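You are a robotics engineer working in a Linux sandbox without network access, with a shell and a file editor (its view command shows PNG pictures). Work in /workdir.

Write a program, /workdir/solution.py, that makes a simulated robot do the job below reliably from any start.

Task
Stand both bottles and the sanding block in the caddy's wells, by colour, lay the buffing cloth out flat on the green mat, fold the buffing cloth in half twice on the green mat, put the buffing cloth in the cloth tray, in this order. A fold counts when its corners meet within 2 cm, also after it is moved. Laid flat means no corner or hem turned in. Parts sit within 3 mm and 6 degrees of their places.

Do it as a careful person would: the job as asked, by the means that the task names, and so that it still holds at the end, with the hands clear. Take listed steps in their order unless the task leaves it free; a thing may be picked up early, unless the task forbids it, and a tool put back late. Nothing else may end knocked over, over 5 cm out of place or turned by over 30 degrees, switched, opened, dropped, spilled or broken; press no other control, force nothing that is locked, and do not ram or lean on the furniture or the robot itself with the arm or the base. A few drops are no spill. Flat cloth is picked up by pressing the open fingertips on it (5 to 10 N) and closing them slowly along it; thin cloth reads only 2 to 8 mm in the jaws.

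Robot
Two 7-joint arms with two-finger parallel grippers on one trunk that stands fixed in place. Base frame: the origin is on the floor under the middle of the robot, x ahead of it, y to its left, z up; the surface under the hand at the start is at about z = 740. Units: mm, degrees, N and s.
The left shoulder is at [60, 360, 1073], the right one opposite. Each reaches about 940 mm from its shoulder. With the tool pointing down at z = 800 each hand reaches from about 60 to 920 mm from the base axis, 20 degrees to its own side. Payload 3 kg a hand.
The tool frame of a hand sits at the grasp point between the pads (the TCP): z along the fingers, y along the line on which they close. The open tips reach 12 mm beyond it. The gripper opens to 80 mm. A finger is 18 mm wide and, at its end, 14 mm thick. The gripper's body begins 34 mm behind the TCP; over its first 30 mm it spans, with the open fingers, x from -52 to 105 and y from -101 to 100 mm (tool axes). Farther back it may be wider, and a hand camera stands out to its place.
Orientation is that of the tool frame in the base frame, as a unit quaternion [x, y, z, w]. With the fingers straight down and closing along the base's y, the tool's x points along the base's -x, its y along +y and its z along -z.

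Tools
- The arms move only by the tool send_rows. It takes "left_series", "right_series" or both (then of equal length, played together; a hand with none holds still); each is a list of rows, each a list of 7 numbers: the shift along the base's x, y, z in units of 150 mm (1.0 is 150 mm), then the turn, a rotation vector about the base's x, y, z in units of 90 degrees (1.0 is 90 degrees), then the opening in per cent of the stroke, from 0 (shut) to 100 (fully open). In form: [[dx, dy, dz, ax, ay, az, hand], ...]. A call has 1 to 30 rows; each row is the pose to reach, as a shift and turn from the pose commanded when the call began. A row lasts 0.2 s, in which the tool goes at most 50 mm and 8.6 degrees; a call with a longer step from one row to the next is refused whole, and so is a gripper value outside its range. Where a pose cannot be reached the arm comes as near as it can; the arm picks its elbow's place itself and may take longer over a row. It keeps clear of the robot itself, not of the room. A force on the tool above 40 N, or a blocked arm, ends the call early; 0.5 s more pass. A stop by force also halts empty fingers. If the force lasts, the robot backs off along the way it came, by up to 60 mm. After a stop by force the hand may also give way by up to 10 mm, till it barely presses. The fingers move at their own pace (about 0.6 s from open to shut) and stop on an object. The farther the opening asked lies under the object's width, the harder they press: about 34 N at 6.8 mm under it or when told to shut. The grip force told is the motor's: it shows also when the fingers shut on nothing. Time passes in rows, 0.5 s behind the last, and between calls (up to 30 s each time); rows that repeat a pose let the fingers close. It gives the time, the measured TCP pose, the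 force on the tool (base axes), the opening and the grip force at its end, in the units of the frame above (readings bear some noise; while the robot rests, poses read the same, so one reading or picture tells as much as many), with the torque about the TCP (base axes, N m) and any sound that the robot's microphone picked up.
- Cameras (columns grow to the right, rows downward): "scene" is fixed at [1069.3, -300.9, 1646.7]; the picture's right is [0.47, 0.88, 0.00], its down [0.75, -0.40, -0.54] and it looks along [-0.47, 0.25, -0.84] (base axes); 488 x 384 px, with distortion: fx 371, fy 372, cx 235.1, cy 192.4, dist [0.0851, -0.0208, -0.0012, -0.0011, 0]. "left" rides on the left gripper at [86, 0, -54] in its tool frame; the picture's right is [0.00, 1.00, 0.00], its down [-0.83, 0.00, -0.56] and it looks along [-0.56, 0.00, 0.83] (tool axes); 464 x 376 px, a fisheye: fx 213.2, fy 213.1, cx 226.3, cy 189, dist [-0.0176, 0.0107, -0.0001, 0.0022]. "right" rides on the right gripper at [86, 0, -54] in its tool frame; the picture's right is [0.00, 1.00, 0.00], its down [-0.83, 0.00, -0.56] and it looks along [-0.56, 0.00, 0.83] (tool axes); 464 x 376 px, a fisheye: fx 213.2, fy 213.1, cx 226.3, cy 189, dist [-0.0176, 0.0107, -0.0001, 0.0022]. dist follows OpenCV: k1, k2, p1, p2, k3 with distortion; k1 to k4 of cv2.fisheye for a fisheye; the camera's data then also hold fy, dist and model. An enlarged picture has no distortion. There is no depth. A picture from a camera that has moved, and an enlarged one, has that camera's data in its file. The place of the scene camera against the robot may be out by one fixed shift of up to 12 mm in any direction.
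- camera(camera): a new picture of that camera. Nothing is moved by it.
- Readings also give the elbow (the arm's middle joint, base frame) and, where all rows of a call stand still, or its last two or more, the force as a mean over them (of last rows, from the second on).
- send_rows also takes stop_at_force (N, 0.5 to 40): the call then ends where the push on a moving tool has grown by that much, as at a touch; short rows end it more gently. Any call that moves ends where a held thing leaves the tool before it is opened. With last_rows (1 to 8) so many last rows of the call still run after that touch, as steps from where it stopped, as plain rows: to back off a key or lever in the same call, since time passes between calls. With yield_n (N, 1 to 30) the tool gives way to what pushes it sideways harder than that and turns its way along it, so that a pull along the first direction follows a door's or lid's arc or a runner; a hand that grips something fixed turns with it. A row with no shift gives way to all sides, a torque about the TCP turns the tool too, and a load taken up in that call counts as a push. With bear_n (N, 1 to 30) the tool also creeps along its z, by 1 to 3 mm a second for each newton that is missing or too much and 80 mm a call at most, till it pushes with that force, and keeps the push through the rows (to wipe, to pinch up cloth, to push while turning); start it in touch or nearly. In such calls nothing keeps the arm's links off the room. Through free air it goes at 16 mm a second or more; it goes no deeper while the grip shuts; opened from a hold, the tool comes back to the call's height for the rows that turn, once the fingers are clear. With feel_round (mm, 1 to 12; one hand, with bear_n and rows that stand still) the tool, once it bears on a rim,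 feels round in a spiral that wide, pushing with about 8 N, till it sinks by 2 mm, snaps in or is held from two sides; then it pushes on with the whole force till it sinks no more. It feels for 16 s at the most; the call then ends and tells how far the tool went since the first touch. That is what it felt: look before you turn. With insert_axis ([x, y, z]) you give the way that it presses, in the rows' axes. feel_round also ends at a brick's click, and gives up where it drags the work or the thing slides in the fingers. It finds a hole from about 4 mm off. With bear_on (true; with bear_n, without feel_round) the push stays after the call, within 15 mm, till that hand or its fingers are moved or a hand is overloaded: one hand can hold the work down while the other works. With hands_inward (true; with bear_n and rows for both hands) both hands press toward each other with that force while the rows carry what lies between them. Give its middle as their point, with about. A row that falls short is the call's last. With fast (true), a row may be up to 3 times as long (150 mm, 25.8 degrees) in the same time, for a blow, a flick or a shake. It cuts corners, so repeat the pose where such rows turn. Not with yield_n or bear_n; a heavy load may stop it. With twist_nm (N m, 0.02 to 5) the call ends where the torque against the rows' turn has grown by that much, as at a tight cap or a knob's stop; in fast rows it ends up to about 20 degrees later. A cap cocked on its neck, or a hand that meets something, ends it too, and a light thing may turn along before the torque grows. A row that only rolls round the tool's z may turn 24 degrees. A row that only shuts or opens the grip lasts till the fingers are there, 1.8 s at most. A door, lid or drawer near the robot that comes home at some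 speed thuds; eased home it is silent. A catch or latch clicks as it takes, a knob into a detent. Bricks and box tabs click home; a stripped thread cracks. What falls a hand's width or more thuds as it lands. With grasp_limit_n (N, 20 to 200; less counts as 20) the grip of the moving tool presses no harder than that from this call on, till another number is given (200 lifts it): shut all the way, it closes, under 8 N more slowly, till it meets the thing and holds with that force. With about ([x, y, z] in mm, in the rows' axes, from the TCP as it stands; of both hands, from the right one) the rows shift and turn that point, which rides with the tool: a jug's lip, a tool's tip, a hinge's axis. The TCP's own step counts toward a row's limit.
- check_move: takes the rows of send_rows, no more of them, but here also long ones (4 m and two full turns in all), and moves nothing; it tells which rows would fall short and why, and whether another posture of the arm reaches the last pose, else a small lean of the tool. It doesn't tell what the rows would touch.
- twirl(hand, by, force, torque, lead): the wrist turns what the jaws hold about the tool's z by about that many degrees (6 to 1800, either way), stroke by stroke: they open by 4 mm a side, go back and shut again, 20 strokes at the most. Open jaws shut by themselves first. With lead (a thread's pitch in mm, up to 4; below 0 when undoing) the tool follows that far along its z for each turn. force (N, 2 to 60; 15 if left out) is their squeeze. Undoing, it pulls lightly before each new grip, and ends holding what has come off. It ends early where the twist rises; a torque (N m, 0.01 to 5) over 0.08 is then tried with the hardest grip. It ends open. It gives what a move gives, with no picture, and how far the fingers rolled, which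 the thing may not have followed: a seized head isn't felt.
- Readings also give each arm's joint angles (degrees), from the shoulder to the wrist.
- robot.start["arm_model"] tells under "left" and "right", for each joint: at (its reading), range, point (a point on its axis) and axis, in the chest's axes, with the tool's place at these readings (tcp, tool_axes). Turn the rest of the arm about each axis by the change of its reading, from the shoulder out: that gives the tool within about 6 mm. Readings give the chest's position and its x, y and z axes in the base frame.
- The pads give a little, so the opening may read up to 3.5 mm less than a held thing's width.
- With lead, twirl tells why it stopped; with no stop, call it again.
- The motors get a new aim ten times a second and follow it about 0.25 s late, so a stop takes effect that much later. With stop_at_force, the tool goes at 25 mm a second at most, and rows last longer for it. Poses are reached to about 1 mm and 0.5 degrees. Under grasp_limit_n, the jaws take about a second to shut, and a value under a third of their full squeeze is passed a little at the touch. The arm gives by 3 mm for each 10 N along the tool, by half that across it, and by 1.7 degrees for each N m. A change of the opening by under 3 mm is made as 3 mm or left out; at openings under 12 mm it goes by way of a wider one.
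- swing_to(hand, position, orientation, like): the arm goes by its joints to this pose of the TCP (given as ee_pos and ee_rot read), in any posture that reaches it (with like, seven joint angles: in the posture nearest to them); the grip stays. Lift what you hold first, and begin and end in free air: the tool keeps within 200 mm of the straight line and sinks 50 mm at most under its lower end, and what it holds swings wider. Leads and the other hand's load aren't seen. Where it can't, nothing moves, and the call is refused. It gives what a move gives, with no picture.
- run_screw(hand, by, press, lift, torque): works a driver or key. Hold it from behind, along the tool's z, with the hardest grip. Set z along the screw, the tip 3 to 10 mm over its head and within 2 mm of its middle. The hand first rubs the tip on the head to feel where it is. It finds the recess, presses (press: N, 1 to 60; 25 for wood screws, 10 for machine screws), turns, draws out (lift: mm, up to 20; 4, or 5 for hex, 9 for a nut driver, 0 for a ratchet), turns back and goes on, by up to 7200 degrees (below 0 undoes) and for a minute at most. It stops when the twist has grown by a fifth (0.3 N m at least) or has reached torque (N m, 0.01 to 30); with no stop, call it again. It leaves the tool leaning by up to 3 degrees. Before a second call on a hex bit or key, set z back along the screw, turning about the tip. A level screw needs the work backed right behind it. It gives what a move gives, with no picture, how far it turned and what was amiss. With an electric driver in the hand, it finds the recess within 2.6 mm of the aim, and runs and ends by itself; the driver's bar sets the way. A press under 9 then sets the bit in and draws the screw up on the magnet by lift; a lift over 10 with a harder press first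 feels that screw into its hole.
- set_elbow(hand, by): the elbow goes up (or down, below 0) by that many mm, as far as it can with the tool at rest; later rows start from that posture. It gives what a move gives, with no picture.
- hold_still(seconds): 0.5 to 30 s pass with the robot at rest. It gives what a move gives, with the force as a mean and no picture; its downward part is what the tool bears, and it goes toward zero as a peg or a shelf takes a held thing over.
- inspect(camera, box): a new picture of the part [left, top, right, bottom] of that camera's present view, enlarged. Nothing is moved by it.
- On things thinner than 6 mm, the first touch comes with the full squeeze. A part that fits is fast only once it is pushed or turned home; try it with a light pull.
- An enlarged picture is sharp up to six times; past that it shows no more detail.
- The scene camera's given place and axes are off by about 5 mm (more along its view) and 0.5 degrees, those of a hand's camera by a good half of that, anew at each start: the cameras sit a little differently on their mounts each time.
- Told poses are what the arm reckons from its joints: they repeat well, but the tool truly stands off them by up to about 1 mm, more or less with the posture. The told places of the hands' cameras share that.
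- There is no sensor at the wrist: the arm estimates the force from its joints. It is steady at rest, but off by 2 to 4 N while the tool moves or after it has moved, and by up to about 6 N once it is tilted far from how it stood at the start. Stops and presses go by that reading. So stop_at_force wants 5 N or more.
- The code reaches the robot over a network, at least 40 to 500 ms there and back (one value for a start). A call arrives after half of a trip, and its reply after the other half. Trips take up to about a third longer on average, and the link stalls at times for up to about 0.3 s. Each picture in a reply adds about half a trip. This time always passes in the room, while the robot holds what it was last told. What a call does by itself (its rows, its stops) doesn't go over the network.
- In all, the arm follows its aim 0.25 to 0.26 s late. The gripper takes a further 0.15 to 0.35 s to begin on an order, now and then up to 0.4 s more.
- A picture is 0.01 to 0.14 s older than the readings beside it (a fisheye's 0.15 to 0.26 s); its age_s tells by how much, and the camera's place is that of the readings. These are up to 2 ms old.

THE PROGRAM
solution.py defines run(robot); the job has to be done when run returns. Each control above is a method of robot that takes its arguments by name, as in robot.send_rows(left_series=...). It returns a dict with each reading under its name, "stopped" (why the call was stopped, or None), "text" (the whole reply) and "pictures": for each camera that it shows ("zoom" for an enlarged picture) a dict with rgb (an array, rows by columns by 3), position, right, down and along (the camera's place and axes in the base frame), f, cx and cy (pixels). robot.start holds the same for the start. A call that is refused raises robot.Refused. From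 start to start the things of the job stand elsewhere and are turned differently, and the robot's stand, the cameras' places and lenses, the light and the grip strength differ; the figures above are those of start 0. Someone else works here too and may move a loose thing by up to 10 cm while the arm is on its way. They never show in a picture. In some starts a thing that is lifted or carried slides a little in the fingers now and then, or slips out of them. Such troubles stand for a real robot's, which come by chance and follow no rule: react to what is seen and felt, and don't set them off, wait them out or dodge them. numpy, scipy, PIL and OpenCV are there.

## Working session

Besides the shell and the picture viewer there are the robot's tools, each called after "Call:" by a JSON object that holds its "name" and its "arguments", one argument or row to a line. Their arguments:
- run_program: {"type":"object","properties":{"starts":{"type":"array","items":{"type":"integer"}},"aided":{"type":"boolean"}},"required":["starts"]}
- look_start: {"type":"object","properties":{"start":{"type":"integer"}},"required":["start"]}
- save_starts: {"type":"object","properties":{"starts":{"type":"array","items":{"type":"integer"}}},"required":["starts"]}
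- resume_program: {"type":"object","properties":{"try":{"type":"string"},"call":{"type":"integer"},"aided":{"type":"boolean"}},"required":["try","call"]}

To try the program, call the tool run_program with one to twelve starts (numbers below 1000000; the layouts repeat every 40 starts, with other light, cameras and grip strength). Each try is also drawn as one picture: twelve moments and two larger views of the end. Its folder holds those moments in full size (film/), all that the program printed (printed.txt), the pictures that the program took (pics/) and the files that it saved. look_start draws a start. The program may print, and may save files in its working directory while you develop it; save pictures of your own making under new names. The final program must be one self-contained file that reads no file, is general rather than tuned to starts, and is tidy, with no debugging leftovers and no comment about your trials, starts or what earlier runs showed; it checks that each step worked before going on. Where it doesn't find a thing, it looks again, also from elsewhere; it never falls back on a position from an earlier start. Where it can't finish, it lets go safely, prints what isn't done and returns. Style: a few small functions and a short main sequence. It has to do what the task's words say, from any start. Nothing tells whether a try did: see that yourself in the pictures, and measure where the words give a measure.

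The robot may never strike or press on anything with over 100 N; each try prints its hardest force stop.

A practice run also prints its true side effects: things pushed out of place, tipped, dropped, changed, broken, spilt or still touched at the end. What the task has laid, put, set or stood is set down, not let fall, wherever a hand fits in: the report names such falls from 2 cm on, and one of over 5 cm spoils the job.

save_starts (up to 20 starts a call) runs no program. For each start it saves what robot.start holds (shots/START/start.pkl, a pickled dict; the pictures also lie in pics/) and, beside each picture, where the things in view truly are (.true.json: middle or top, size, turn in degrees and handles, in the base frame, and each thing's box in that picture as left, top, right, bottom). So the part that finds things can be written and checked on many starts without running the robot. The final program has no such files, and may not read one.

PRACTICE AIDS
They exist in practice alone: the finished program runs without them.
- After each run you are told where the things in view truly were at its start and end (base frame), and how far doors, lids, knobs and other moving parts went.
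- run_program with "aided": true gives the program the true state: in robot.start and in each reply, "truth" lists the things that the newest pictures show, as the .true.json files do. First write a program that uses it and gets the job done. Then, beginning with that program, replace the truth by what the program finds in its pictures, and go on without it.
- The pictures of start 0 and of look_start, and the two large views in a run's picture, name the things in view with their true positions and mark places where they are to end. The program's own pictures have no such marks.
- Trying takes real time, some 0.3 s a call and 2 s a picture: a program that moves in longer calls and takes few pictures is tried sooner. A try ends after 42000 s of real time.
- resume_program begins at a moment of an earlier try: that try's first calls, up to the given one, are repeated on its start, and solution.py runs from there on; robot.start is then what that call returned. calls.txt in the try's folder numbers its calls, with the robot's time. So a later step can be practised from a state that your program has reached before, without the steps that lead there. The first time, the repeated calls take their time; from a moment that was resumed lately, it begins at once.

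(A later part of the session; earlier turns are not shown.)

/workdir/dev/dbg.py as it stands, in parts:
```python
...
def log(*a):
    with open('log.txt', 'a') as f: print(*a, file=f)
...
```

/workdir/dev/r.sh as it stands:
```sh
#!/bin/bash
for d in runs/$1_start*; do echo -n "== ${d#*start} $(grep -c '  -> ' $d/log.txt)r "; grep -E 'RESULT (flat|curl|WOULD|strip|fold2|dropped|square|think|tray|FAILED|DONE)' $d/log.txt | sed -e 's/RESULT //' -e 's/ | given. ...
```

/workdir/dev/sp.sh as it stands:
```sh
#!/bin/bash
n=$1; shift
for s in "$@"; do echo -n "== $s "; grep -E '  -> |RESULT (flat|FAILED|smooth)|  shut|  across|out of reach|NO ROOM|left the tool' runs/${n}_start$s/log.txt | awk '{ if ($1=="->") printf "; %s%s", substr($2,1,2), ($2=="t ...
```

Call:
{"name": "run_program", "arguments": {
  "starts": [80,81,42,43,84,45,47,49,50,51,52,57],
  "aided": true
}}

```text
start 80: the program ran to its end; ended at 996 s after 430 calls; force stops 1, the hardest at 54 N; side effects: none; picture: runs/179_start80/film.png
truly, at the start (base frame, mm): polish bottle middle [852.0, -316.0, 790.0], turned -155.0 degrees; sealant bottle middle [525.0, -319.0, 786.0], turned 58.0 degrees; sanding block middle [676.0, -437.0, 763.0], turned -91.0 degrees; buffing cloth middle [568.0, 45.0, 763.0], its own corners [[608.0, -19.0, 743.0], [663.0, 52.0, 767.0], [519.0, 28.0, 743.0], [504.0, -41.0, 753.0]], 22% lying open; green mat top [609.0, -15.0, 742.0], turned 90.0 degrees; cloth tray top [691.0, 353.0, 744.0], turned 73.0 degrees; wiring chart middle [322.0, -806.0, 930.0], turned 90.0 degrees; left lamp cluster middle [486.0, -1011.0, 804.0], turned 90.0 degrees; breakout box middle [477.0, -806.0, 786.0], turned 90.0 degrees; green plug middle [583.0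, -730.0, 746.0], turned 90.0 degrees; right lamp cluster middle [485.0, -601.0, 804.0], turned 90.0 degrees; blue plug middle [583.0, -680.0, 746.0], turned 90.0 degrees; blue plug middle [583.0, -630.0, 746.0], turned 90.0 degrees; red plug middle [583.0, -580.0, 746.0], turned 90.0 degrees; blue test lead middle [702.0, -655.0, 742.0]
truly, at the end (base frame, mm): polish bottle middle [743.0, -285.0, 798.0], turned -39.0 degrees; sealant bottle middle [684.0, -286.0, 794.0], turned 21.0 degrees; sanding block middle [622.0, -286.0, 771.0], turned 0.0 degrees; buffing cloth middle [701.0, 356.0, 749.0], its own corners [[616.0, 301.0, 753.0], [621.0, 297.0, 749.0], [620.0, 304.0, 748.0], [624.0, 301.0, 752.0]], 25% lying open; green mat top [609.0, -15.0, 742.0], turned 90.0 degrees; cloth tray top [691.0, 353.0, 744.0], turned 73.0 degrees; right lamp cluster middle [485.0, -601.0, 804.0], turned 90.0 degrees

start 81: the program ran to its end; ended at 958 s after 439 calls; force stops 1, the hardest at 49 N; side effects: none; picture: runs/179_start81/film.png
truly, at the start (base frame, mm): polish bottle middle [469.0, 362.0, 790.0], turned 165.0 degrees; sealant bottle middle [713.0, 391.0, 786.0], turned 54.0 degrees; sanding block middle [623.0, 385.0, 763.0], turned 14.0 degrees; buffing cloth middle [671.0, 64.0, 763.0], its own corners [[608.0, 93.0, 746.0], [598.0, 2.0, 760.0], [724.0, 95.0, 743.0], [688.0, 166.0, 743.0]], 23% lying open; green mat top [676.0, 40.0, 742.0], turned -90.0 degrees; cloth tray top [654.0, -304.0, 744.0], turned -99.0 degrees; blue test lead middle [590.0, 681.0, 742.0]; red test lead middle [590.0, 581.0, 742.0]
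truly, at the end (base frame, mm): polish bottle middle [545.0, 311.0, 798.0], turned 175.0 degrees; sealant bottle middle [604.0, 310.0, 794.0], turned 51.0 degrees; sanding block middle [666.0, 310.0, 771.0], turned 0.0 degrees; buffing cloth middle [655.0, -320.0, 749.0], its own corners [[613.0, -226.0, 749.0], [601.0, -248.0, 754.0], [594.0, -237.0, 745.0], [597.0, -236.0, 746.0]], 26% lying open; green mat top [676.0, 40.0, 742.0], turned -90.0 degrees; cloth tray top [654.0, -304.0, 744.0], turned -99.0 degrees

start 42: the program ran to its end; ended at 964 s after 445 calls; force stops 2, the hardest at 54 N; side effects: none; picture: runs/179_start42/film.png
truly, at the start (base frame, mm): polish bottle middle [721.0, -370.0, 790.0], turned 135.0 degrees; sealant bottle middle [567.0, -362.0, 786.0], turned -12.0 degrees; sanding block middle [612.0, -292.0, 763.0], turned 175.0 degrees; buffing cloth middle [644.0, 59.0, 766.0], its own corners [[698.0, 51.0, 743.0], [709.0, 138.0, 757.0], [622.0, 4.0, 762.0], [640.0, -50.0, 743.0]], 21% lying open; green mat top [634.0, 75.0, 742.0], turned 92.0 degrees; cloth tray top [601.0, 428.0, 744.0], turned 91.0 degrees; right lamp cluster middle [525.0, -513.0, 804.0], turned 92.0 degrees; red plug middle [621.0, -441.0, 746.0], turned 92.0 degrees; polishing caddy middle [711.0, -193.0, 754.0], turned -178.0 degrees; red plug middle [622.0, -491.0, 746.0], turned 92.0 degrees; cloth tray middle [601.0, 428.0, 752.0], turned 91.0 degrees; blue plug middle [624.0, -540.0, 746.0], turned 92.0 degrees; red test lead middle [740.0, -462.0, 742.0]; blue plug middle [625.0, -590.0, 746.0], turned 92.0 degrees
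truly, at the end (base frame, mm): polish bottle middle [774.0, -191.0, 798.0], turned 147.0 degrees; sealant bottle middle [714.0, -193.0, 794.0], turned 93.0 degrees; sanding block middle [654.0, -195.0, 771.0], turned -178.0 degrees; buffing cloth middle [607.0, 445.0, 748.0], its own corners [[541.0, 367.0, 753.0], [547.0, 371.0, 753.0], [543.0, 375.0, 759.0], [539.0, 368.0, 752.0]], 25% lying open; green mat top [634.0, 75.0, 742.0], turned 92.0 degrees; cloth tray top [601.0, 428.0, 744.0], turned 91.0 degrees; right lamp cluster middle [525.0, -513.0, 804.0], turned 92.0 degrees; wiring chart middle [367.0, -723.0, 930.0], turned 92.0 degrees

start 43: the program ran to its end; ended at 1318 s after 620 calls; force stops 0; side effects: none; picture: runs/179_start43/film.png
truly, at the start (base frame, mm): polish bottle middle [803.0, -377.0, 790.0], turned 156.0 degrees; sealant bottle middle [525.0, -371.0, 786.0], turned -92.0 degrees; sanding block middle [627.0, -382.0, 763.0], turned -106.0 degrees; buffing cloth middle [662.0, -13.0, 762.0], its own corners [[716.0, -37.0, 743.0], [752.0, 25.0, 758.0], [599.0, -42.0, 743.0], [603.0, -103.0, 747.0]], 23% lying open; green mat top [650.0, -18.0, 742.0], turned 93.0 degrees; cloth tray top [747.0, 351.0, 744.0], turned 92.0 degrees; wiring chart middle [407.0, -824.0, 930.0], turned 93.0 degrees; right lamp cluster middle [559.0, -609.0, 804.0], turned 93.0 degrees; breakout box middle [562.0, -815.0, 786.0], turned 93.0 degrees; cloth tray middle [747.0, 351.0, 752.0], turned 92.0 degrees; blue plug middle [662.0, -683.0, 746.0], turned 93.0 degrees; blue plug middle [659.0, -634.0, 746.0], turned 93.0 degrees; red plug middle [656.0, -584.0, 746.0], turned 93.0 degrees
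truly, at the end (base frame, mm): polish bottle middle [799.0, -280.0, 798.0], turned 114.0 degrees; sealant bottle middle [741.0, -283.0, 794.0], turned -71.0 degrees; sanding block middle [678.0, -287.0, 771.0], turned -177.0 degrees; buffing cloth middle [756.0, 370.0, 749.0], its own corners [[677.0, 300.0, 752.0], [695.0, 292.0, 745.0], [690.0, 304.0, 747.0], [709.0, 312.0, 771.0]], 26% lying open; green mat top [650.0, -18.0, 742.0], turned 93.0 degrees; cloth tray top [747.0, 351.0, 744.0], turned 92.0 degrees; right lamp cluster middle [559.0, -609.0, 804.0], turned 93.0 degrees

start 84: the program ran to its end; ended at 534 s after 229 calls; force stops 0; side effects: none; picture: runs/179_start84/film.png
truly, at the start (base frame, mm): polish bottle middle [500.0, 271.0, 790.0], turned -179.0 degrees; sealant bottle middle [717.0, 332.0, 786.0], turned 171.0 degrees; sanding block middle [834.0, 325.0, 763.0], turned 152.0 degrees; buffing cloth middle [665.0, 28.0, 765.0], its own corners [[630.0, 94.0, 743.0], [582.0, 19.0, 763.0], [744.0, 19.0, 743.0], [751.0, 83.0, 754.0]], 23% lying open; green mat top [695.0, -16.0, 742.0], turned -94.0 degrees; cloth tray top [596.0, -376.0, 744.0], turned -103.0 degrees; cloth tray middle [596.0, -376.0, 752.0], turned -103.0 degrees; polishing caddy middle [645.0, 258.0, 754.0], turned -4.0 degrees
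truly, at the end (base frame, mm): polish bottle middle [583.0, 263.0, 798.0], turned -158.0 degrees; sealant bottle middle [641.0, 259.0, 794.0], turned 169.0 degrees; sanding block middle [717.0, 444.0, 763.0], turned -62.0 degrees; buffing cloth middle [665.0, 28.0, 765.0], its own corners [[630.0, 94.0, 743.0], [582.0, 19.0, 763.0], [744.0, 19.0, 743.0], [751.0, 83.0, 754.0]], 23% lying open; green mat top [695.0, -16.0, 742.0], turned -94.0 degrees; cloth tray top [596.0, -376.0, 744.0], turned -103.0 degrees
The job is not done: not in the caddy: sanding block

start 45: the program ran to its end; ended at 1287 s after 584 calls; force stops 0; side effects: none; picture: runs/179_start45/film.png
truly, at the start (base frame, mm): polish bottle middle [763.0, -383.0, 790.0], turned -50.0 degrees; sealant bottle middle [537.0, -292.0, 786.0], turned -34.0 degrees; sanding block middle [659.0, -336.0, 763.0], turned -30.0 degrees; buffing cloth middle [646.0, 117.0, 762.0], its own corners [[696.0, 48.0, 743.0], [738.0, 115.0, 757.0], [568.0, 120.0, 743.0], [608.0, 59.0, 754.0]], 24% lying open; green mat top [686.0, 50.0, 742.0], turned 86.0 degrees; cloth tray top [773.0, 383.0, 744.0], turned 80.0 degrees; left lamp cluster middle [488.0, -933.0, 804.0], turned 86.0 degrees; wiring chart middle [339.0, -717.0, 930.0], turned 86.0 degrees; breakout box middle [494.0, -728.0, 786.0], turned 86.0 degrees; green plug middle [606.0, -661.0, 746.0], turned 86.0 degrees; blue plug middle [610.0, -611.0, 746.0], turned 86.0 degrees; right lamp cluster middle [518.0, -525.0, 804.0], turned 86.0 degrees; cloth tray middle [773.0, 383.0, 752.0], turned 80.0 degrees; blue plug middle [613.0, -562.0, 746.0], turned 86.0 degrees; blue test lead middle [730.0, -595.0, 742.0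]; red plug middle [617.0, -512.0, 746.0], turned 86.0 degrees
truly, at the end (base frame, mm): polish bottle middle [798.0, -230.0, 798.0], turned -70.0 degrees; sealant bottle middle [740.0, -225.0, 794.0], turned -82.0 degrees; sanding block middle [678.0, -221.0, 771.0], turned -4.0 degrees; buffing cloth middle [780.0, 395.0, 750.0], its own corners [[699.0, 344.0, 766.0], [697.0, 340.0, 745.0], [696.0, 348.0, 754.0], [702.0, 341.0, 763.0]], 25% lying open; green mat top [686.0, 50.0, 742.0], turned 86.0 degrees; cloth tray top [773.0, 383.0, 744.0], turned 80.0 degrees; right lamp cluster middle [518.0, -525.0, 804.0], turned 86.0 degrees; wiring chart middle [339.0, -717.0, 930.0], turned 86.0 degrees

start 47: the program ran to its end; ended at 1358 s after 600 calls; force stops 3, the hardest at 54 N; side effects: none; picture: runs/179_start47/film.png
truly, at the start (base frame, mm): polish bottle middle [906.0, -380.0, 790.0], turned 58.0 degrees; sealant bottle middle [674.0, -316.0, 786.0], turned 119.0 degrees; sanding block middle [645.0, -245.0, 763.0], turned -7.0 degrees; buffing cloth middle [686.0, 74.0, 761.0], its own corners [[751.0, 56.0, 743.0], [772.0, 138.0, 759.0], [653.0, 61.0, 759.0], [629.0, -25.0, 752.0]], 23% lying open; green mat top [705.0, 66.0, 742.0], turned 96.0 degrees; cloth tray top [700.0, 440.0, 744.0], turned 76.0 degrees; wiring chart middle [498.0, -750.0, 930.0], turned 96.0 degrees; right lamp cluster middle [640.0, -529.0, 804.0], turned 96.0 degrees; breakout box middle [652.0, -734.0, 786.0], turned 96.0 degrees; cloth tray middle [700.0, 440.0, 752.0], turned 76.0 degrees
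truly, at the end (base frame, mm): polish bottle middle [864.0, -189.0, 798.0], turned 107.0 degrees; sealant bottle middle [806.0, -195.0, 794.0], turned 63.0 degrees; sanding block middle [744.0, -201.0, 771.0], turned 6.0 degrees; buffing cloth middle [712.0, 459.0, 750.0], its own corners [[628.0, 392.0, 745.0], [622.0, 407.0, 745.0], [735.0, 524.0, 774.0], [629.0, 405.0, 760.0]], 27% lying open; green mat top [705.0, 66.0, 742.0], turned 96.0 degrees; cloth tray top [700.0, 440.0, 744.0], turned 76.0 degrees; wiring chart middle [498.0, -750.0, 930.0], turned 96.0 degrees; right lamp cluster middle [640.0, -529.0, 804.0], turned 96.0 degrees

start 49: the program ran to its end; ended at 1241 s after 569 calls; force stops 1, the hardest at 59 N; side effects: none; picture: runs/179_start49/film.png
truly, at the start (base frame, mm): polish bottle middle [442.0, 392.0, 790.0], turned 20.0 degrees; sealant bottle middle [741.0, 475.0, 786.0], turned -79.0 degrees; sanding block middle [531.0, 467.0, 763.0], turned 99.0 degrees; buffing cloth middle [697.0, 166.0, 764.0], its own corners [[642.0, 178.0, 743.0], [634.0, 95.0, 753.0], [737.0, 210.0, 743.0], [690.0, 286.0, 751.0]], 21% lying open; green mat top [695.0, 104.0, 742.0], turned -82.0 degrees; cloth tray top [690.0, -249.0, 744.0], turned -79.0 degrees; polishing caddy middle [587.0, 362.0, 754.0], turned 8.0 degrees; red test lead middle [529.0, 626.0, 742.0]; red plug middle [650.0, 618.0, 746.0], turned -82.0 degrees
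truly, at the end (base frame, mm): polish bottle middle [525.0, 353.0, 798.0], turned 10.0 degrees; sealant bottle middle [584.0, 361.0, 794.0], turned -54.0 degrees; sanding block middle [645.0, 370.0, 771.0], turned 8.0 degrees; buffing cloth middle [588.0, 114.0, 746.0], its own corners [[544.0, -26.0, 765.0], [545.0, -22.0, 759.0], [515.0, 253.0, 747.0], [521.0, 241.0, 745.0]], 49% lying open; green mat top [695.0, 104.0, 742.0], turned -82.0 degrees; cloth tray top [690.0, -249.0, 744.0], turned -79.0 degrees
The job is not done: time

start 50: the program ran to its end; ended at 1591 s after 687 calls; force stops 3, the hardest at 72 N; side effects: none; picture: runs/179_start50/film.png
truly, at the start (base frame, mm): polish bottle middle [723.0, -358.0, 790.0], turned -23.0 degrees; sealant bottle middle [512.0, -224.0, 786.0], turned -68.0 degrees; sanding block middle [518.0, -330.0, 763.0], turned 68.0 degrees; buffing cloth middle [532.0, 72.0, 763.0], its own corners [[583.0, 62.0, 743.0], [606.0, 138.0, 762.0], [506.0, 39.0, 754.0], [528.0, -27.0, 746.0]], 21% lying open; green mat top [627.0, 96.0, 742.0], turned 87.0 degrees; cloth tray top [695.0, 418.0, 744.0], turned 85.0 degrees; right lamp cluster middle [466.0, -481.0, 804.0], turned 87.0 degrees; red plug middle [568.0, -417.0, 746.0], turned 87.0 degrees; polishing caddy middle [680.0, -178.0, 754.0], turned 177.0 degrees; red plug middle [565.0, -467.0, 746.0], turned 87.0 degrees; cloth tray middle [695.0, 418.0, 752.0], turned 85.0 degrees; red test lead middle [685.0, -449.0, 742.0]; blue plug middle [562.0, -517.0, 746.0], turned 87.0 degrees; blue plug middle [559.0, -566.0, 746.0], turned 87.0 degrees
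truly, at the end (base frame, mm): polish bottle middle [743.0, -183.0, 798.0], turned -45.0 degrees; sealant bottle middle [685.0, -178.0, 794.0], turned -79.0 degrees; sanding block middle [623.0, -175.0, 771.0], turned 177.0 degrees; buffing cloth middle [701.0, 433.0, 749.0], its own corners [[627.0, 366.0, 747.0], [623.0, 375.0, 762.0], [622.0, 370.0, 745.0], [627.0, 368.0, 746.0]], 25% lying open; green mat top [627.0, 96.0, 742.0], turned 87.0 degrees; cloth tray top [695.0, 418.0, 744.0], turned 85.0 degrees; right lamp cluster middle [466.0, -481.0, 804.0], turned 87.0 degrees; wiring chart middle [290.0, -675.0, 930.0], turned 87.0 degrees

start 51: the program ran to its end; ended at 888 s after 421 calls; force stops 0; side effects: none; picture: runs/179_start51/film.png
truly, at the start (base frame, mm): polish bottle middle [938.0, -283.0, 790.0], turned -44.0 degrees; sealant bottle middle [469.0, -95.0, 786.0], turned 95.0 degrees; sanding block middle [856.0, -231.0, 763.0], turned -79.0 degrees; buffing cloth middle [661.0, 138.0, 764.0], its own corners [[701.0, 85.0, 743.0], [754.0, 136.0, 759.0], [579.0, 119.0, 743.0], [617.0, 55.0, 746.0]], 23% lying open; green mat top [698.0, 151.0, 742.0], turned 88.0 degrees; cloth tray top [759.0, 524.0, 744.0], turned 113.0 degrees; wiring chart middle [382.0, -629.0, 930.0], turned 88.0 degrees; breakout box middle [537.0, -635.0, 786.0], turned 88.0 degrees; left lamp cluster middle [539.0, -840.0, 804.0], turned 88.0 degrees; right lamp cluster middle [552.0, -430.0, 804.0], turned 88.0 degrees; green plug middle [646.0, -563.0, 746.0], turned 88.0 degrees; blue plug middle [648.0, -513.0, 746.0], turned 88.0 degrees; blue plug middle [649.0, -463.0, 746.0], turned 88.0 degrees
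truly, at the end (base frame, mm): polish bottle middle [821.0, -123.0, 798.0], turned 20.0 degrees; sealant bottle middle [762.0, -122.0, 794.0], turned -23.0 degrees; sanding block middle [701.0, -120.0, 771.0], turned -2.0 degrees; buffing cloth middle [775.0, 525.0, 749.0], its own corners [[750.0, 429.0, 753.0], [763.0, 427.0, 755.0], [756.0, 428.0, 745.0], [751.0, 431.0, 745.0]], 27% lying open; green mat top [698.0, 151.0, 742.0], turned 88.0 degrees; cloth tray top [759.0, 524.0, 744.0], turned 113.0 degrees; wiring chart middle [382.0, -629.0, 930.0], turned 88.0 degrees; right lamp cluster middle [552.0, -430.0, 804.0], turned 88.0 degrees

start 52: the program ran to its end; ended at 1702 s after 767 calls; force stops 0; side effects: none; picture: runs/179_start52/film.png
truly, at the start (base frame, mm): polish bottle middle [434.0, 390.0, 790.0], turned -80.0 degrees; sealant bottle middle [597.0, 360.0, 786.0], turned -23.0 degrees; sanding block middle [666.0, 415.0, 763.0], turned 30.0 degrees; buffing cloth middle [685.0, 35.0, 764.0], its own corners [[624.0, 109.0, 743.0], [599.0, 32.0, 760.0], [769.0, 46.0, 743.0], [734.0, 107.0, 764.0]], 22% lying open; green mat top [680.0, 2.0, 742.0], turned -88.0 degrees; cloth tray top [650.0, -344.0, 744.0], turned -91.0 degrees; polishing caddy middle [600.0, 270.0, 754.0], turned 2.0 degrees; red test lead middle [570.0, 539.0, 742.0]; red plug middle [690.0, 518.0, 746.0], turned -88.0 degrees; red plug middle [688.0, 568.0, 746.0], turned -88.0 degrees; right lamp cluster middle [785.0, 591.0, 804.0], turned -88.0 degrees; blue plug middle [686.0, 618.0, 746.0], turned -88.0 degrees; blue test lead middle [567.0, 639.0, 742.0]; cloth tray middle [650.0, -344.0, 752.0], turned -91.0 degrees; blue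 plug middle [685.0, 668.0, 746.0], turned -88.0 degrees; green plug middle [683.0, 718.0, 746.0], turned -88.0 degrees
truly, at the end (base frame, mm): polish bottle middle [538.0, 269.0, 798.0], turned -53.0 degrees; sealant bottle middle [597.0, 271.0, 794.0], turned -40.0 degrees; sanding block middle [658.0, 272.0, 771.0], turned 1.0 degrees; buffing cloth middle [661.0, -361.0, 751.0], its own corners [[594.0, -284.0, 745.0], [582.0, -290.0, 751.0], [591.0, -294.0, 751.0], [690.0, -411.0, 760.0]], 25% lying open; green mat top [680.0, 2.0, 742.0], turned -88.0 degrees; cloth tray top [650.0, -344.0, 744.0], turned -91.0 degrees

start 57: the program ran to its end; ended at 777 s after 388 calls; force stops 1, the hardest at 47 N; side effects: none; picture: runs/179_start57/film.png
truly, at the start (base frame, mm): polish bottle middle [415.0, 230.0, 790.0], turned 165.0 degrees; sealant bottle middle [756.0, 223.0, 786.0], turned -2.0 degrees; sanding block middle [703.0, 303.0, 763.0], turned -20.0 degrees; buffing cloth middle [708.0, -157.0, 763.0], its own corners [[641.0, -127.0, 743.0], [624.0, -213.0, 756.0], [750.0, -129.0, 743.0], [723.0, -56.0, 744.0]], 23% lying open; green mat top [688.0, -132.0, 742.0], turned -95.0 degrees; cloth tray top [635.0, -473.0, 744.0], turned -107.0 degrees; polishing caddy middle [640.0, 143.0, 754.0], turned -5.0 degrees; red test lead middle [641.0, 414.0, 742.0]; red plug middle [757.0, 379.0, 746.0], turned -95.0 degrees; red plug middle [761.0, 429.0, 746.0], turned -95.0 degrees; blue test lead middle [648.0, 513.0, 742.0]; blue plug middle [765.0, 479.0, 746.0], turned -95.0 degrees; right lamp cluster middle [860.0, 441.0, 804.0], turned -95.0 degrees; cloth tray middle [635.0, -473.0, 752.0], turned -107.0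 degrees; blue plug middle [769.0, 529.0, 746.0], turned -95.0 degrees
truly, at the end (base frame, mm): polish bottle middle [579.0, 148.0, 798.0], turned 70.0 degrees; sealant bottle middle [637.0, 143.0, 794.0], turned 33.0 degrees; sanding block middle [698.0, 138.0, 771.0], turned -5.0 degrees; buffing cloth middle [640.0, -486.0, 749.0], its own corners [[592.0, -393.0, 751.0], [598.0, -397.0, 756.0], [597.0, -405.0, 754.0], [603.0, -395.0, 745.0]], 25% lying open; green mat top [688.0, -132.0, 742.0], turned -95.0 degrees; cloth tray top [635.0, -473.0, 744.0], turned -107.0 degrees
```

```bash
cd /workdir; dev/r.sh 179
```

```text
== 42 3r F0.97;0:0~4;0:1~0;3:1~6;3:0~0;2:10~8;2:8~8;2:8~6;2:6~4;1:0~0;B 1,-5,0 eb10;A 9,-2,2;B -2,1,0;A 10,1,2;f 2.4 2.4 30;SQ -2,-1,1 -6,-6,2 -16,-6,11 =17/20~23 n85;SQ -2,-1,2 -5,-7,2 -13,-2,8 =13/15~18 n90;SQ -1,-1,2 -3,-6,2 -6,-3,8 =7/11~14 n91;T 0,-1,2 -8,-9,0 -16,-6,6 =17/18~20 n90 eb7;T 1,-2,1 -3,-8,1 -7,-4,7 =9/11~15 n90;WOULD is;DONE (9, 11);
== 43 12r F0.99;1:0~2;2:0~1;3:17~8;3:4~3;3:4~5;3:5~4;0:3~2;B -14,-21,-2 et14;A 23,14,7 n72 et32;B 3,-12,-4 n82 et11;A 26,33,9 n76;B 5,-9,-4 et10;A 19,22,8 n65;A 16,14,10 n81;f 3.0 2.7 30;SQ 2,-7,-1 -15,12,8 -38,-18,27 =43/51~39 n83 et24 es27 eh8;SQ 1,-6,-1 -1,27,-1 -16,11,25 =33/35~35 n84 es8 eh11;SQ 4,-10,0 13,23,1 -0,3,25 =34/34~30 n82 et9 es8 eh17;SQ 5,-10,0 14,22,2 2,-6,24 =34/38~29 n81 et11 es7 eh17;SQ 5,-10,0 13,21,3 1,-8,25 =32/39~28 n81 et14 eh16;WOULD is;WOULD do;T 12,-5,-2 4,13,5 -7,-19,24 =34/39~33 n79 et10 es8 eh8 eb11;WOULD is;WOULD do;DONE (34, 39);
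== 45 10r F0.97;2:5~4;2:4~2;1:17~13;1:15~12;1:7~6;1:10~10;0:9~10;0:8~6;0:11~10;0:13~10;3:0~3;3:0~1;B 2,-6,14;A 10,2,3;B 1,1,13;f 2.9 3.4 30;SQ -1,-4,13 -8,-13,20 -14,-13,20 =19/27~26 n85 es8;SQ 0,-4,12 -6,-12,17 -12,-6,18 =13/22~21 n88 es7;SQ -0,-3,9 -2,-9,15 -6,-3,21 =9/22~19 n87;WOULD is;T -10,2,12 -11,-6,19 -18,-0,20 =18/27~26 n86 es8 eh7;T -8,3,9 -2,-5,18 -4,-1,21 =9/21~18 n88 eh10;WOULD is;WOULD do;DONE (9, 21);
== 47 13r F0.96;0:0~1;1:0~0;2:0~4;2:0~3;2:0~3;2:0~3;3:0~8;3:0~4;3:0~3;3:0~2;B 6,-14,2;A 23,-5,-7 et13 eb8;B 1,0,1;A 25,2,-9 n84 et15 eb9;f 1.9 11.2 30;SQ 3,-5,3 -57,-7,19 -154,-83,29 =175/177~43 n66 et145 es38 eh8;SQ 21,-15,0 -35,-12,13 -140,-71,22 =170/172~36 n70 et145 es57 eh25;SQ 26,-17,0 -31,-12,12 -137,-70,23 =171/173~33 n70 et148 es57 eh28;WOULD is;WOULD do;T 15,-10,0 9,-14,16 -137,-87,29 =171/173~27 n84 et161 es15 eh14;T 14,-9,0 1,-7,15 -137,-87,29 =170/172~22 n87 et159 es17 eh12;WOULD is;WOULD do;DONE (170, 172);
== 49 13r F0.97;0:0~0;1:0~17;1:0~17;1:0~14;1:0~10;2:0~1;3:0~8;3:0~2;B -11,-21,-7 n77 et14 eb8;A -12,28,-8 eb22;B -15,-10,-2 n82 et10;A -19,20,-2 n80 eb25;B -12,-5,-2 n82 et13;A -8,-2,5 n71 eb24;FAILED the second fold was not made;
== 50 9r F0.98;3:0~0;2:0~0;1:0~0;0:8~5;0:7~6;0:7~5;0:7~4;B -2,-16,-1;A 8,-4,10;B -1,-0,2;A 10,-1,11;f 2.6 2.9 30;SQ -2,-4,1 -1,-3,3 -16,-8,26 =18/32~30 n81 es14;SQ -2,-4,1 0,-3,3 -10,2,17 =11/20~18 n89 es10;SQ -1,-4,1 2,-3,2 -5,1,16 =9/17~17 n90 es13 eh8;T 2,-5,1 4,-5,2 -10,-6,17 =13/20~20 n87 es11;T 2,-5,1 4,-5,2 -5,-1,17 =10/18~17 n87 es12 eh8;WOULD is;WOULD do;DONE (10, 18);
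== 51 4r F0.98;2:0~1;3:11~7;3:11~8;3:11~8;3:11~7;0:4~7;0:0~3;1:0~8;1:0~2;B 3,-16,0;A 10,-3,0;B -1,-0,2;A 14,3,-2;f 2.7 3.5 30;SQ 0,-5,2 1,-15,11 -6,-17,9 =18/20~21 n91;SQ 1,-3,1 5,-6,10 -2,-3,9 =8/13~14;T 4,-3,1 3,-9,12 -16,1,10 =21/22~23 n91 et8 es9;T 5,-3,0 10,-8,10 1,2,8 =13/16~16;DONE (13, 16);
== 52 7r F0.99;2:0~2;3:5~4;3:2~1;0:0~1;1:0~0;B -26,32,-3 n76;A -6,2,1 n81 eb37;B -16,17,-4;A -4,12,-2 n83 eb42;B -24,28,-4 n81;A -3,10,-2 n82 eb17;B -4,6,4;f 2.3 3.4 30;SQ -11,7,3 -73,-20,7 -127,-102,17 =163/164~34 n84 et130 es59;SQ 7,15,8 -52,-2,7 -110,-92,16 =158/158~22 n73 et135 es56;SQ 10,15,8 -47,1,7 -108,-89,16 =157/157~20 n63 et136 es53;WOULD is;WOULD do;T -3,13,7 8,-2,0 -123,-101,15 =165/165~25 et164 es11 eh7 eb19;T -6,14,6 -4,4,4 -123,-101,15 =164/165~23 n77 et158 eb20;T -7,13,5 -8,4,5 -124,-101,15 =163/163~23 n67 et155 es9 eb20;T -6,12,6 -10,3,5 -123,-101,15 =162/162~23 n63 et152 es12 eb19;T -6,12,6 -10,3,6 -123,-101,15 =162/162~17 n68 et153 es9 eb10;WOULD is;WOULD do;DONE (162, 162);
== 57 3r F0.99;1:0~0;2:0~1;3:10~0;0:3~6;0:0~0;B -0,-9,6 n78 et28;A 6,6,0;B -6,25,10 n76;A 6,8,0;B 3,10,5;A 7,8,0;A 7,8,0;f 2.6 2.5 30;SQ 2,11,9 -5,-2,12 -12,-11,9 =26/26~25 n93;SQ 4,13,4 -1,6,9 -3,2,10 =13/14~15;SQ 3,14,3 1,8,9 -1,7,9 =14/15~11;T -2,11,6 -4,4,11 -11,2,9 =13/15~14;DONE (13, 15);
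== 80 3r F0.96;1:0~0;2:0~3;2:0~2;3:0~2;0:0~1;B 12,-5,-2 eb8;A 12,14,-8 eb7;B 9,-3,1 eb7;A 12,7,-8 eb8;A 12,8,-8 eb8;A 12,8,-8 eb8;f 3.2 11.6 30;SQ 9,-4,1 -1,3,6 -8,-6,8 =17/18~18 n91 eb8;SQ 9,-5,1 1,3,4 2,-3,3 =11/12~13 eb9;SQ 9,-4,1 2,2,5 6,-4,3 =9/10~14 es7 eb9;T 6,-3,2 1,4,5 -3,-5,5 =9/10~13 es9 eh8;T 7,-2,1 4,3,5 2,-4,4 =8/8~12 es8;DONE (8, 8);
== 81 6r F0.97;0:6~2;1:0~1;2:11~4;2:9~1;3:0~0;B 0,-2,1;A 4,-0,2;A 7,-0,2;A 6,0,2;f 2.7 3.1 20;SQ 2,-3,1 9,-15,11 1,-18,21 =18/28~25 n86;SQ 0,-2,1 16,-16,4 6,-11,7 =22/23~20;SQ 0,-1,2 15,-14,3 -1,-3,9 =20/20~20;WOULD do;T 2,-3,1 15,-16,4 -9,-9,9 =25/26~26;WOULD do;DONE (25, 26);
== 84 0r 
```

```bash
cd /workdir; dev/sp.sh 179 43 45 47 49 50 52 81 | cut -c1-900; grep -vE '^p[0-9]|^settle' runs/179_start84/log.txt | cut -c1-170 | head -60
```

```text
== 43 ; ti.; ti.; ti. X; ti.; ti.; ti.L; sl328w232; sl272w228L; SQ134w209; tu9w208; sl128w207; SQ56w192[986/96][981/96][013/99]<flat>(8.5 10.6)
== 45 L; ti.; ti.; ti.; ti. X; ti.; ti. X; ti.; ti.; sl221w161; SQ32w195[983/95][975/94][992/97]<flat>
== 47 L; ti. X; ti.; ti.; SQ129w201(4.0 0.6); tu343w204L(3.7 0.0) X; ti.L; ti. X; ti.L; ti. X; ti.; ti.; sl239w192; SQ115w202[966/94][953/92][978/96]<flat>RR(11.2)
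== 49 ; ti.; sl231w83; SQ168w200(0.0 0.0); tu322w202(0.0 2.3); ti.; ti.; ti.; ti. X; ti.; ti.L X; ti.L; sl269w162(10.1 2.3); SQ133w187(9.2 2.3)[897/88][942/94][982/97][972/96]<flat>RRRRRRRRRRRRR(2.4 10.8)(0.0)(0.0)(0.0)<FAILED>
== 50 ; ti.; ti.; ti.; sl294w138(10.4 2.2)L; ti.; ti.; sl316w202[903/9]; SQ128w193[967/95][969/96][959/94][959/94]; tu13w200[969/96][970/97][989/98]<flat>(9.6 2.4)(10.7)
== 52 LLL; ti.L; ti.; SQ180w210; sl223w215[957/94]; SQ21w196[954/94][942/93]; tu82w204[967/95][957/95][986/98][985/98]; SQ43w197[974/96][965/95][013/99]<flat>(11.2)
== 81 L; ti.; ti.; sl279w85; ti.; sl295w108; SQ39w205[971/95][974/95][996/97][996/97]<flat>(10.7)
caddy [651.7 262.6 740.  176.1] 0.87 0.79
calibrated [644.9 258.3 740.  175.8] 0.96 [ 5.04 -1.83 -4.44  0.15  0.14  0.1 ]
   seated? sanding block 0.55 0.44 0.66
   seated? sealant bottle 0.61 0.36 0.66
   seated? polish bottle 0.39 0.28 0.58
close [644.9 258.8 740.  175.9] [645.0, 258.0, 754.0]
   sanding block [834.6 327.  740.  -26.7] 0.94 False
   sealant bottle [718.1 333.8 740.  -32.8] 0.69 False
   polish bottle [500.3 272.4 740.   54.5] 0.91 False
order [('sealant bottle', 0), ('sanding block', 12), ('polish bottle', 1)]
hover sealant bottle [-1.2 -2.1  0.  55.4] 0.9 [718. 334. 804. -48.   0.  -0.  56.]
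grip 32.0 27.2 [717.  331.9 803.9]
carried [21, 21, 49, 49, 49, 49, 49] 32.0
  STOP call 22 stopped in row 9 (left hand): the force on the tool changed by as much as was asked; the commanded pose now lies on the row's line, as far along as the too
seat [-0.5 -0.2 -0.3] [-0.4, 0.2, 1.5]
caddy [645.4 259.4 740.  175.9] 0.74 0.77
   seated? sanding block 0.52 0.41 0.63
   seated? sealant bottle 0.92 0.48 0.64
   seated? polish bottle 0.39 0.28 0.58
close [645.  258.4 740.  175.9] [645.0, 258.0, 754.0]
   sanding block [834.6 326.8 740.  -25.9] 0.97 False
   polish bottle [499.9 272.  740.  -24. ] 0.96 False
order [('sanding block', 12), ('polish bottle', 0)]
hover sanding block [-0.7 -2.3  0.  -2.6] 0.98 [835. 327. 777. -26.  22. -10.  52.]
grip 30.0 26.8 [833.5 325.  777.2]
  STOP call 36 stopped in row 10 (left hand): the held thing left the tool; the commanded pose is now the measured one
carried [21, 21, 21, 21, 21, 21, 21, 21, 21, 21, 21, 21, 21, 21, 21, 21, 21, 21, 49, 49, 49, 49, 49, 49, 49] 0.0
caddy [644.9 259.4 740.  176. ] 0.77 0.75
   seated? sanding block 0.52 0.41 0.62
   seated? sealant bottle 0.91 0.5 0.65
   seated? polish bottle 0.39 0.28 0.58
close [645.2 258.5 740.  175.9] [645.0, 258.0, 754.0]
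   sanding block [771.5 322.4 740.  131.9] 0.97 True
   polish bottle [499.5 272.3 740.   34.1] 0.96 False
ink {None: 0.0, 0: 0.0, 90: 0.0, 180: 0.027, 270: 0.0} [46.  49.5 30. ] [772. 322. 740. 136.]
order [('polish bottle', 0)]
hover polish bottle [ 0.1 -1.7  0.   0.2] 0.68 [499. 272. 812. -56.   0.  -0.  66.]
grip 41.6 26.6 [499.4 270.4 812.1]
carried [21, 49, 49, 49, 49, 49] 41.6
  STOP call 55 stopped in row 9 (left hand): the force on the tool changed by as much as was asked; the commanded pose now lies on the row's line, as far along as the too
seat [0.1 0.6 0.2] [0.2, 1.2, 1.6]
caddy [645.3 259.8 740.  175.8] 0.66 0.67
   seated? sanding block 0.52 0.41 0.62
   seated? sealant bottle 0.9 0.49 0.64
   seated? polish bottle 0.86 0.44 0.65
close [645.2 258.5 740.  176.1] [645.0, 258.0, 754.0]
   sanding block [771.8 323.1 740.  135.2] 0.98 True
ink {None: 0.0, 0: 0.0, 90: 0.0, 180: 0.024, 270: 0.0} [46.  49.5 30. ] [772. 322. 740. 135.]
stand up 232 [ 782.  312.  761. -225.  -14.   14.   72.] [ 842.  312.  778. -124.   34.   52.   72.]
hover sanding block [ 2.8 -1.4  0.   0.3] 0.95 [ 782.  312.  761. -225.  -14.   14.   72.]
grip 50.0 26.9 [784.6 310.4 760.8]
  STOP call 73 stopped in row 16 (left hand): the held thing left the tool; the commanded pose is now the measured one
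  call 73 heard: thud
stood [ 0.19845276 -0.13905812 70.1       ]
caddy [645.6 259.8 740.  175.9] 0.68 0.68
   seated? sanding block 0.52 0.41 0.62
   seated? sealant bottle 0.9 0.49 0.64
   seated? polish bottle 0.86 0.44 0.65
close [645.1 258.4 740.  176.1] [645.0, 258.0, 754.0]
   sanding block [811.3 280.4 740.   75.3] 0.98 True
```

```bash
cd /workdir; grep -vE '^p[0-9]|^settle|seated|^caddy|^close' runs/179_start84/log.txt | cut -c1-150 | sed -n 36,75p; grep -l "held thing left" runs/1[5-7]*_start*/log.txt | wc -l; python3 - <<'E'
import glob,re,collections
c=collections.Counter()
for f in sorted(glob.glob('runs/*_start*/log.txt')):
    last=None
    for l in open(f):
        if l.startswith('hover'): last=l.split()[1]; c[last,'take']+=1
        if l.startswith('mat '): break
        if 'held thing left' in l and last: c[last,'slip']+=1; print(f[5:-8],last,end='; ')
print(c)
E
cat src/c1_partsee.py | sed -n 1,75p
```

```text
ink {None: 0.0, 0: 0.0, 90: 0.0, 180: 0.007, 270: 0.0} [46.  49.5 30. ] [811. 279. 740.  74.]
stand up 55 [ 815.  292.  761. -106.   -6.  -19.   72.] [ 875.  292.  778. -125.   35.   51.   72.]
hover sanding block [-1.3 -0.5  0.   0.6] 0.98 [ 815.  292.  761. -106.   -6.  -19.   72.]
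grip 50.0 27.2 [813.6 291.5 761.9]
  STOP call 91 stopped in row 4 (left hand): the held thing left the tool; the commanded pose is now the measured one
stood [-61.33769948  -0.34005826 117.2       ]
   sanding block [773.7 304.9 740.   66.5] 0.97 True
ink {None: 0.0, 0: 0.0, 90: 0.0, 180: 0.028, 270: 0.0} [46.  49.5 30. ] [774. 304. 740.  65.]
stand up 70 [768. 291. 761.  65.   9.  18.  72.] [ 828.  291.  778. -125.   36.   51.   72.]
hover sanding block [ 0.2 -0.3  0.   1.3] 0.98 [768. 291. 761.  65.   9.  18.  72.]
grip 50.0 27.0 [769.4 290.4 760.4]
  STOP call 109 stopped in row 4 (left hand): the held thing left the tool; the commanded pose is now the measured one
stood [-60.20078584  -0.48013285 128.3       ]
   sanding block [852.6 347.6 740.   18.8] 0.98 True
ink {None: 0.0, 0: 0.004, 90: 0.0, 180: 0.0, 270: 0.0} [46.  49.5 30. ] [852. 347. 740.  20.]
stand up 1185 [ 865.  351.  761. -160.   -9.   -3.   72.] [ 865.  351.  778. -121.   32.   53.   72.]
   sanding block [847.1 345.7 740.  107.5] 0.98 False
ink {None: 0.0, 0: 0.0, 90: 0.0, 180: 0.01, 270: 0.0} [46.  49.5 30. ] [852. 346. 740. 200.]
stand up 63 [839. 342. 761.  20.   9.   3.  72.] [ 869.  290.  778. -125.   36.   51.   72.]
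hover sanding block [-0.3 -1.1  0.   0.1] 0.99 [839. 342. 761.  20.   9.   3.  72.]
grip 50.0 27.4 [839.7 340.6 761.2]
  call 135 left hand out of reach, approached as far as the arm can: row 14 (row 14: the arm is stretched; short by 3.0 mm and 5.0 degrees)
stood [-25.76240554  40.5091219  173.1       ]
  call 136 heard: thud
   sanding block [721.6 350.3 740.   77.6] 0.98 False
ink {None: 0.0, 0: 0.0, 90: 0.0, 180: 0.0, 270: 0.0} [49.5 29.5 46. ] [723. 348. 740.  77.]
stand up 164 [ 727.  364.  777. -103.   -4.  -20.   52.] [ 787.  364.  782. -180.   62.    0.   52.]
hover sanding block [-4.2  0.7  0.  -8. ] 0.9 [ 727.  364.  777. -103.   -4.  -20.   52.]
grip 30.0 27.3 [725.  363.  776.9]
  STOP call 151 stopped in row 4 (left hand): the held thing left the tool; the commanded pose is now the measured one
stood [-61.89545501   1.02889456 152.2       ]
   sanding block [698.7 385.6 740.  101. ] 0.97 True
ink {None: 0.0, 0: 0.0, 90: 0.0, 180: 0.016, 270: 0.0} [46.  49.5 30. ] [699. 384. 740. 100.]
stand up 180 [696. 398. 761. -80.   2. -10.  72.] [ 726.  450.  778. -152.   55.   29.   72.]
hover sanding block [-1.  -1.5  0.  -0.1] 0.99 [696. 398. 761. -80.   2. -10.  72.]
grip 50.0 27.3 [695.3 396.1 761.3]
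  STOP call 170 stopped in row 15 (left hand): the force on the tool changed by as much as was asked; the commanded pose now lies on the row's line, a
stood [1.04802201 0.4441525  3.        ]
   sanding block [717.5 446.  740.  118.9] 0.97 False
ink {None: 0.0, 0: 0.0, 90: 0.0, 180: 0.0, 270: 0.0} [49.5 29.5 46. ] [717. 444. 740. 117.]
83
013_start11 sanding; 013_start11 sanding; 013_start11 sanding; 013_start11 polish; 013_start54 polish; 013_start54 sanding; 014_start11 sealant; 014_start54 sealant; 123_start13 sealant; 123_start6 polish; 123_start7 sealant; 123_start9 sanding; 152_start43 sanding; 152_start43 sanding; 152_start45 sealant; 152_start47 polish; 152_start49 polish; 152_start49 sealant; 153_start0 sanding; 153_start16 polish; 153_start5 sanding; 153_start9 polish; 156_start11 sealant; 156_start9 polish; 163_start12 sanding; 163_start12 sealant; 163_start16 sanding; 163_start16 polish; 163_start16 polish; 163_start5 sanding; 163_start5 polish; 170_start11 polish; 170_start13 sealant; 170_start13 sealant; 170_start19 sealant; 170_start41 sealant; 170_start41 polish; 170_start7 sanding; 172_start12 polish; 172_start2 sealant; 172_start5 sanding; 179_start45 sanding; 179_start47 sealant; 179_start51 sealant; 179_start52 sanding; 179_start52 polish; 179_start52 polish; 179_start81 sealant; 179_start84 sanding; 179_start84 sanding; 179_start84 sanding; 179_start84 sanding; 179_start84 sanding; Counter({('sanding', 'take'): 165, ('polish', 'take'): 155, ('sealant', 'take'): 147, ('sanding', 'slip'): 21, ('polish', 'slip'): 16, ('sealant', 'slip'): 16})


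# ---------------------------------------------------------------- seeing the caddy and its parts

WELL_FLOOR, WELL_RIM = BENCH + 8, BENCH + 28
PLATE = box_body(190, 72, 0, 8)
ELBOW_IN = 40           # the elbow is swung toward the mat, away from what stands beyond the caddy


class Shape:
    """One way in which a part can rest: its coloured body, and its convex pieces with 1 for the coloured ones.
    A fallen part has its top toward its own x."""

    def __init__(self, body, pieces=None, fallen=False):
        self.body, self.pieces, self.fallen = body, pieces or [(body, 1)], fallen
        self.size, self.top = np.ptp(body, axis=0), max(p[:, 2].max() for p, _ in self.pieces)
        self.round = len(body) > 8 and not fallen
        if len(body) > 8:
            self.skin = np.vstack([p[1::4] for p, _ in self.pieces] + [body[::6]])
        else:
            self.skin = np.array([(2 * a + b) / 3 for a in body[1::2] for b in body[1::2]])


class Part:
    """A thing for the caddy, with its well's place along the caddy and that well's sleeve."""

    def __init__(self, name, colour, shapes, well, sleeve):
        self.name, self.colour, self.shapes, self.well = name, colour, shapes, well
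        self.sleeve = sleeve + [well, 0, 0]
        self.shape, self.place, self.dropped = shapes[0], None, False

    def seat(self, caddy):
        return np.array([*(caddy[:2] + self.well * way(caddy[3])), WELL_FLOOR, caddy[3]])


def bottle(name, colour, width, label, shoulder, well):
    def lying(points):
        return points[:, ::-1] + [-shoulder / 2, 0, width / 2]

    body = round_body(width, 1, shoulder)
    pieces = [(round_body(width, 0, 31), 1), (round_body(width, 31, label), 0),
              (round_body(width, label, shoulder), 1), (round_body(22, shoulder + 8, shoulder + 24), 0)]
    shapes = [Shape(body, pieces), Shape(lying(body), [(lying(p), c) for p, c in pieces], True)]
    return Part(name, colour, shapes, well, round_body(width + 9.8, 8, 28))


def make_parts():
    block = [Shape(box_body(49.5, 29.5, 0, 46)), Shape(box_body(46, 49.5, 0, 30), fallen=True)]
    return [Part('sanding block', 'yellow', block, -58, box_body(59, 39, 8, 28)),
            bottle('sealant bottle', 'red', 34, 59, 68, 4), bottle('polish bottle', 'green', 44, 64, 76, 62)]


def likeness(cam, mask, pieces):
    """How well a colour's mask agrees with pieces that are put in their places, from 0 to 1."""
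    drawn, near = np.zeros((2, *mask.shape), np.uint8)
    for distance, points, shade in sorted(((norm(p.mean(0) - cam['position']), p, c) for p, c in pieces),
                                          key=lambda e: -e[0]):
        hull = cv2.convexHull(np.clip(project(cam, points), -999, 999).round().astype(np.int32))
        cv2.fillConvexPoly(drawn, hull, shade)
        cv2.polylines(cv2.fillConvexPoly(near, hull, 1), [hull], True, 1, int(12 * cam['f'] / distance) + 1)
    seen = mask & near
    cross = cv2.getStructuringElement(cv2.MORPH_CROSS, (3, 3))
    return float(np.prod([(a & cv2.dilate(b, cross)).sum() / max(a.sum(), 1) for a, b in ((seen, drawn), (drawn, seen))]))


def peaks(image, apart, least):
    """The cells of an image's local maxima, the highest first."""
    cells = zip(*np.nonzero((image == ndimage.maximum_filter(image, apart)) & (image > least)))
    return sorted(cells, key=lambda cell: -image[cell])


def fit_part(cam, mask, shape, guess):
    """The likeness and the place of a part's shape, fitted from a guess."""
    place = fit([(cam, mask, shape.body)], guess, (16, 10, 6, 3))[0]
    return likeness(cam, mask, [(put(p, place), c) for p, c in shape.pieces]), place
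```

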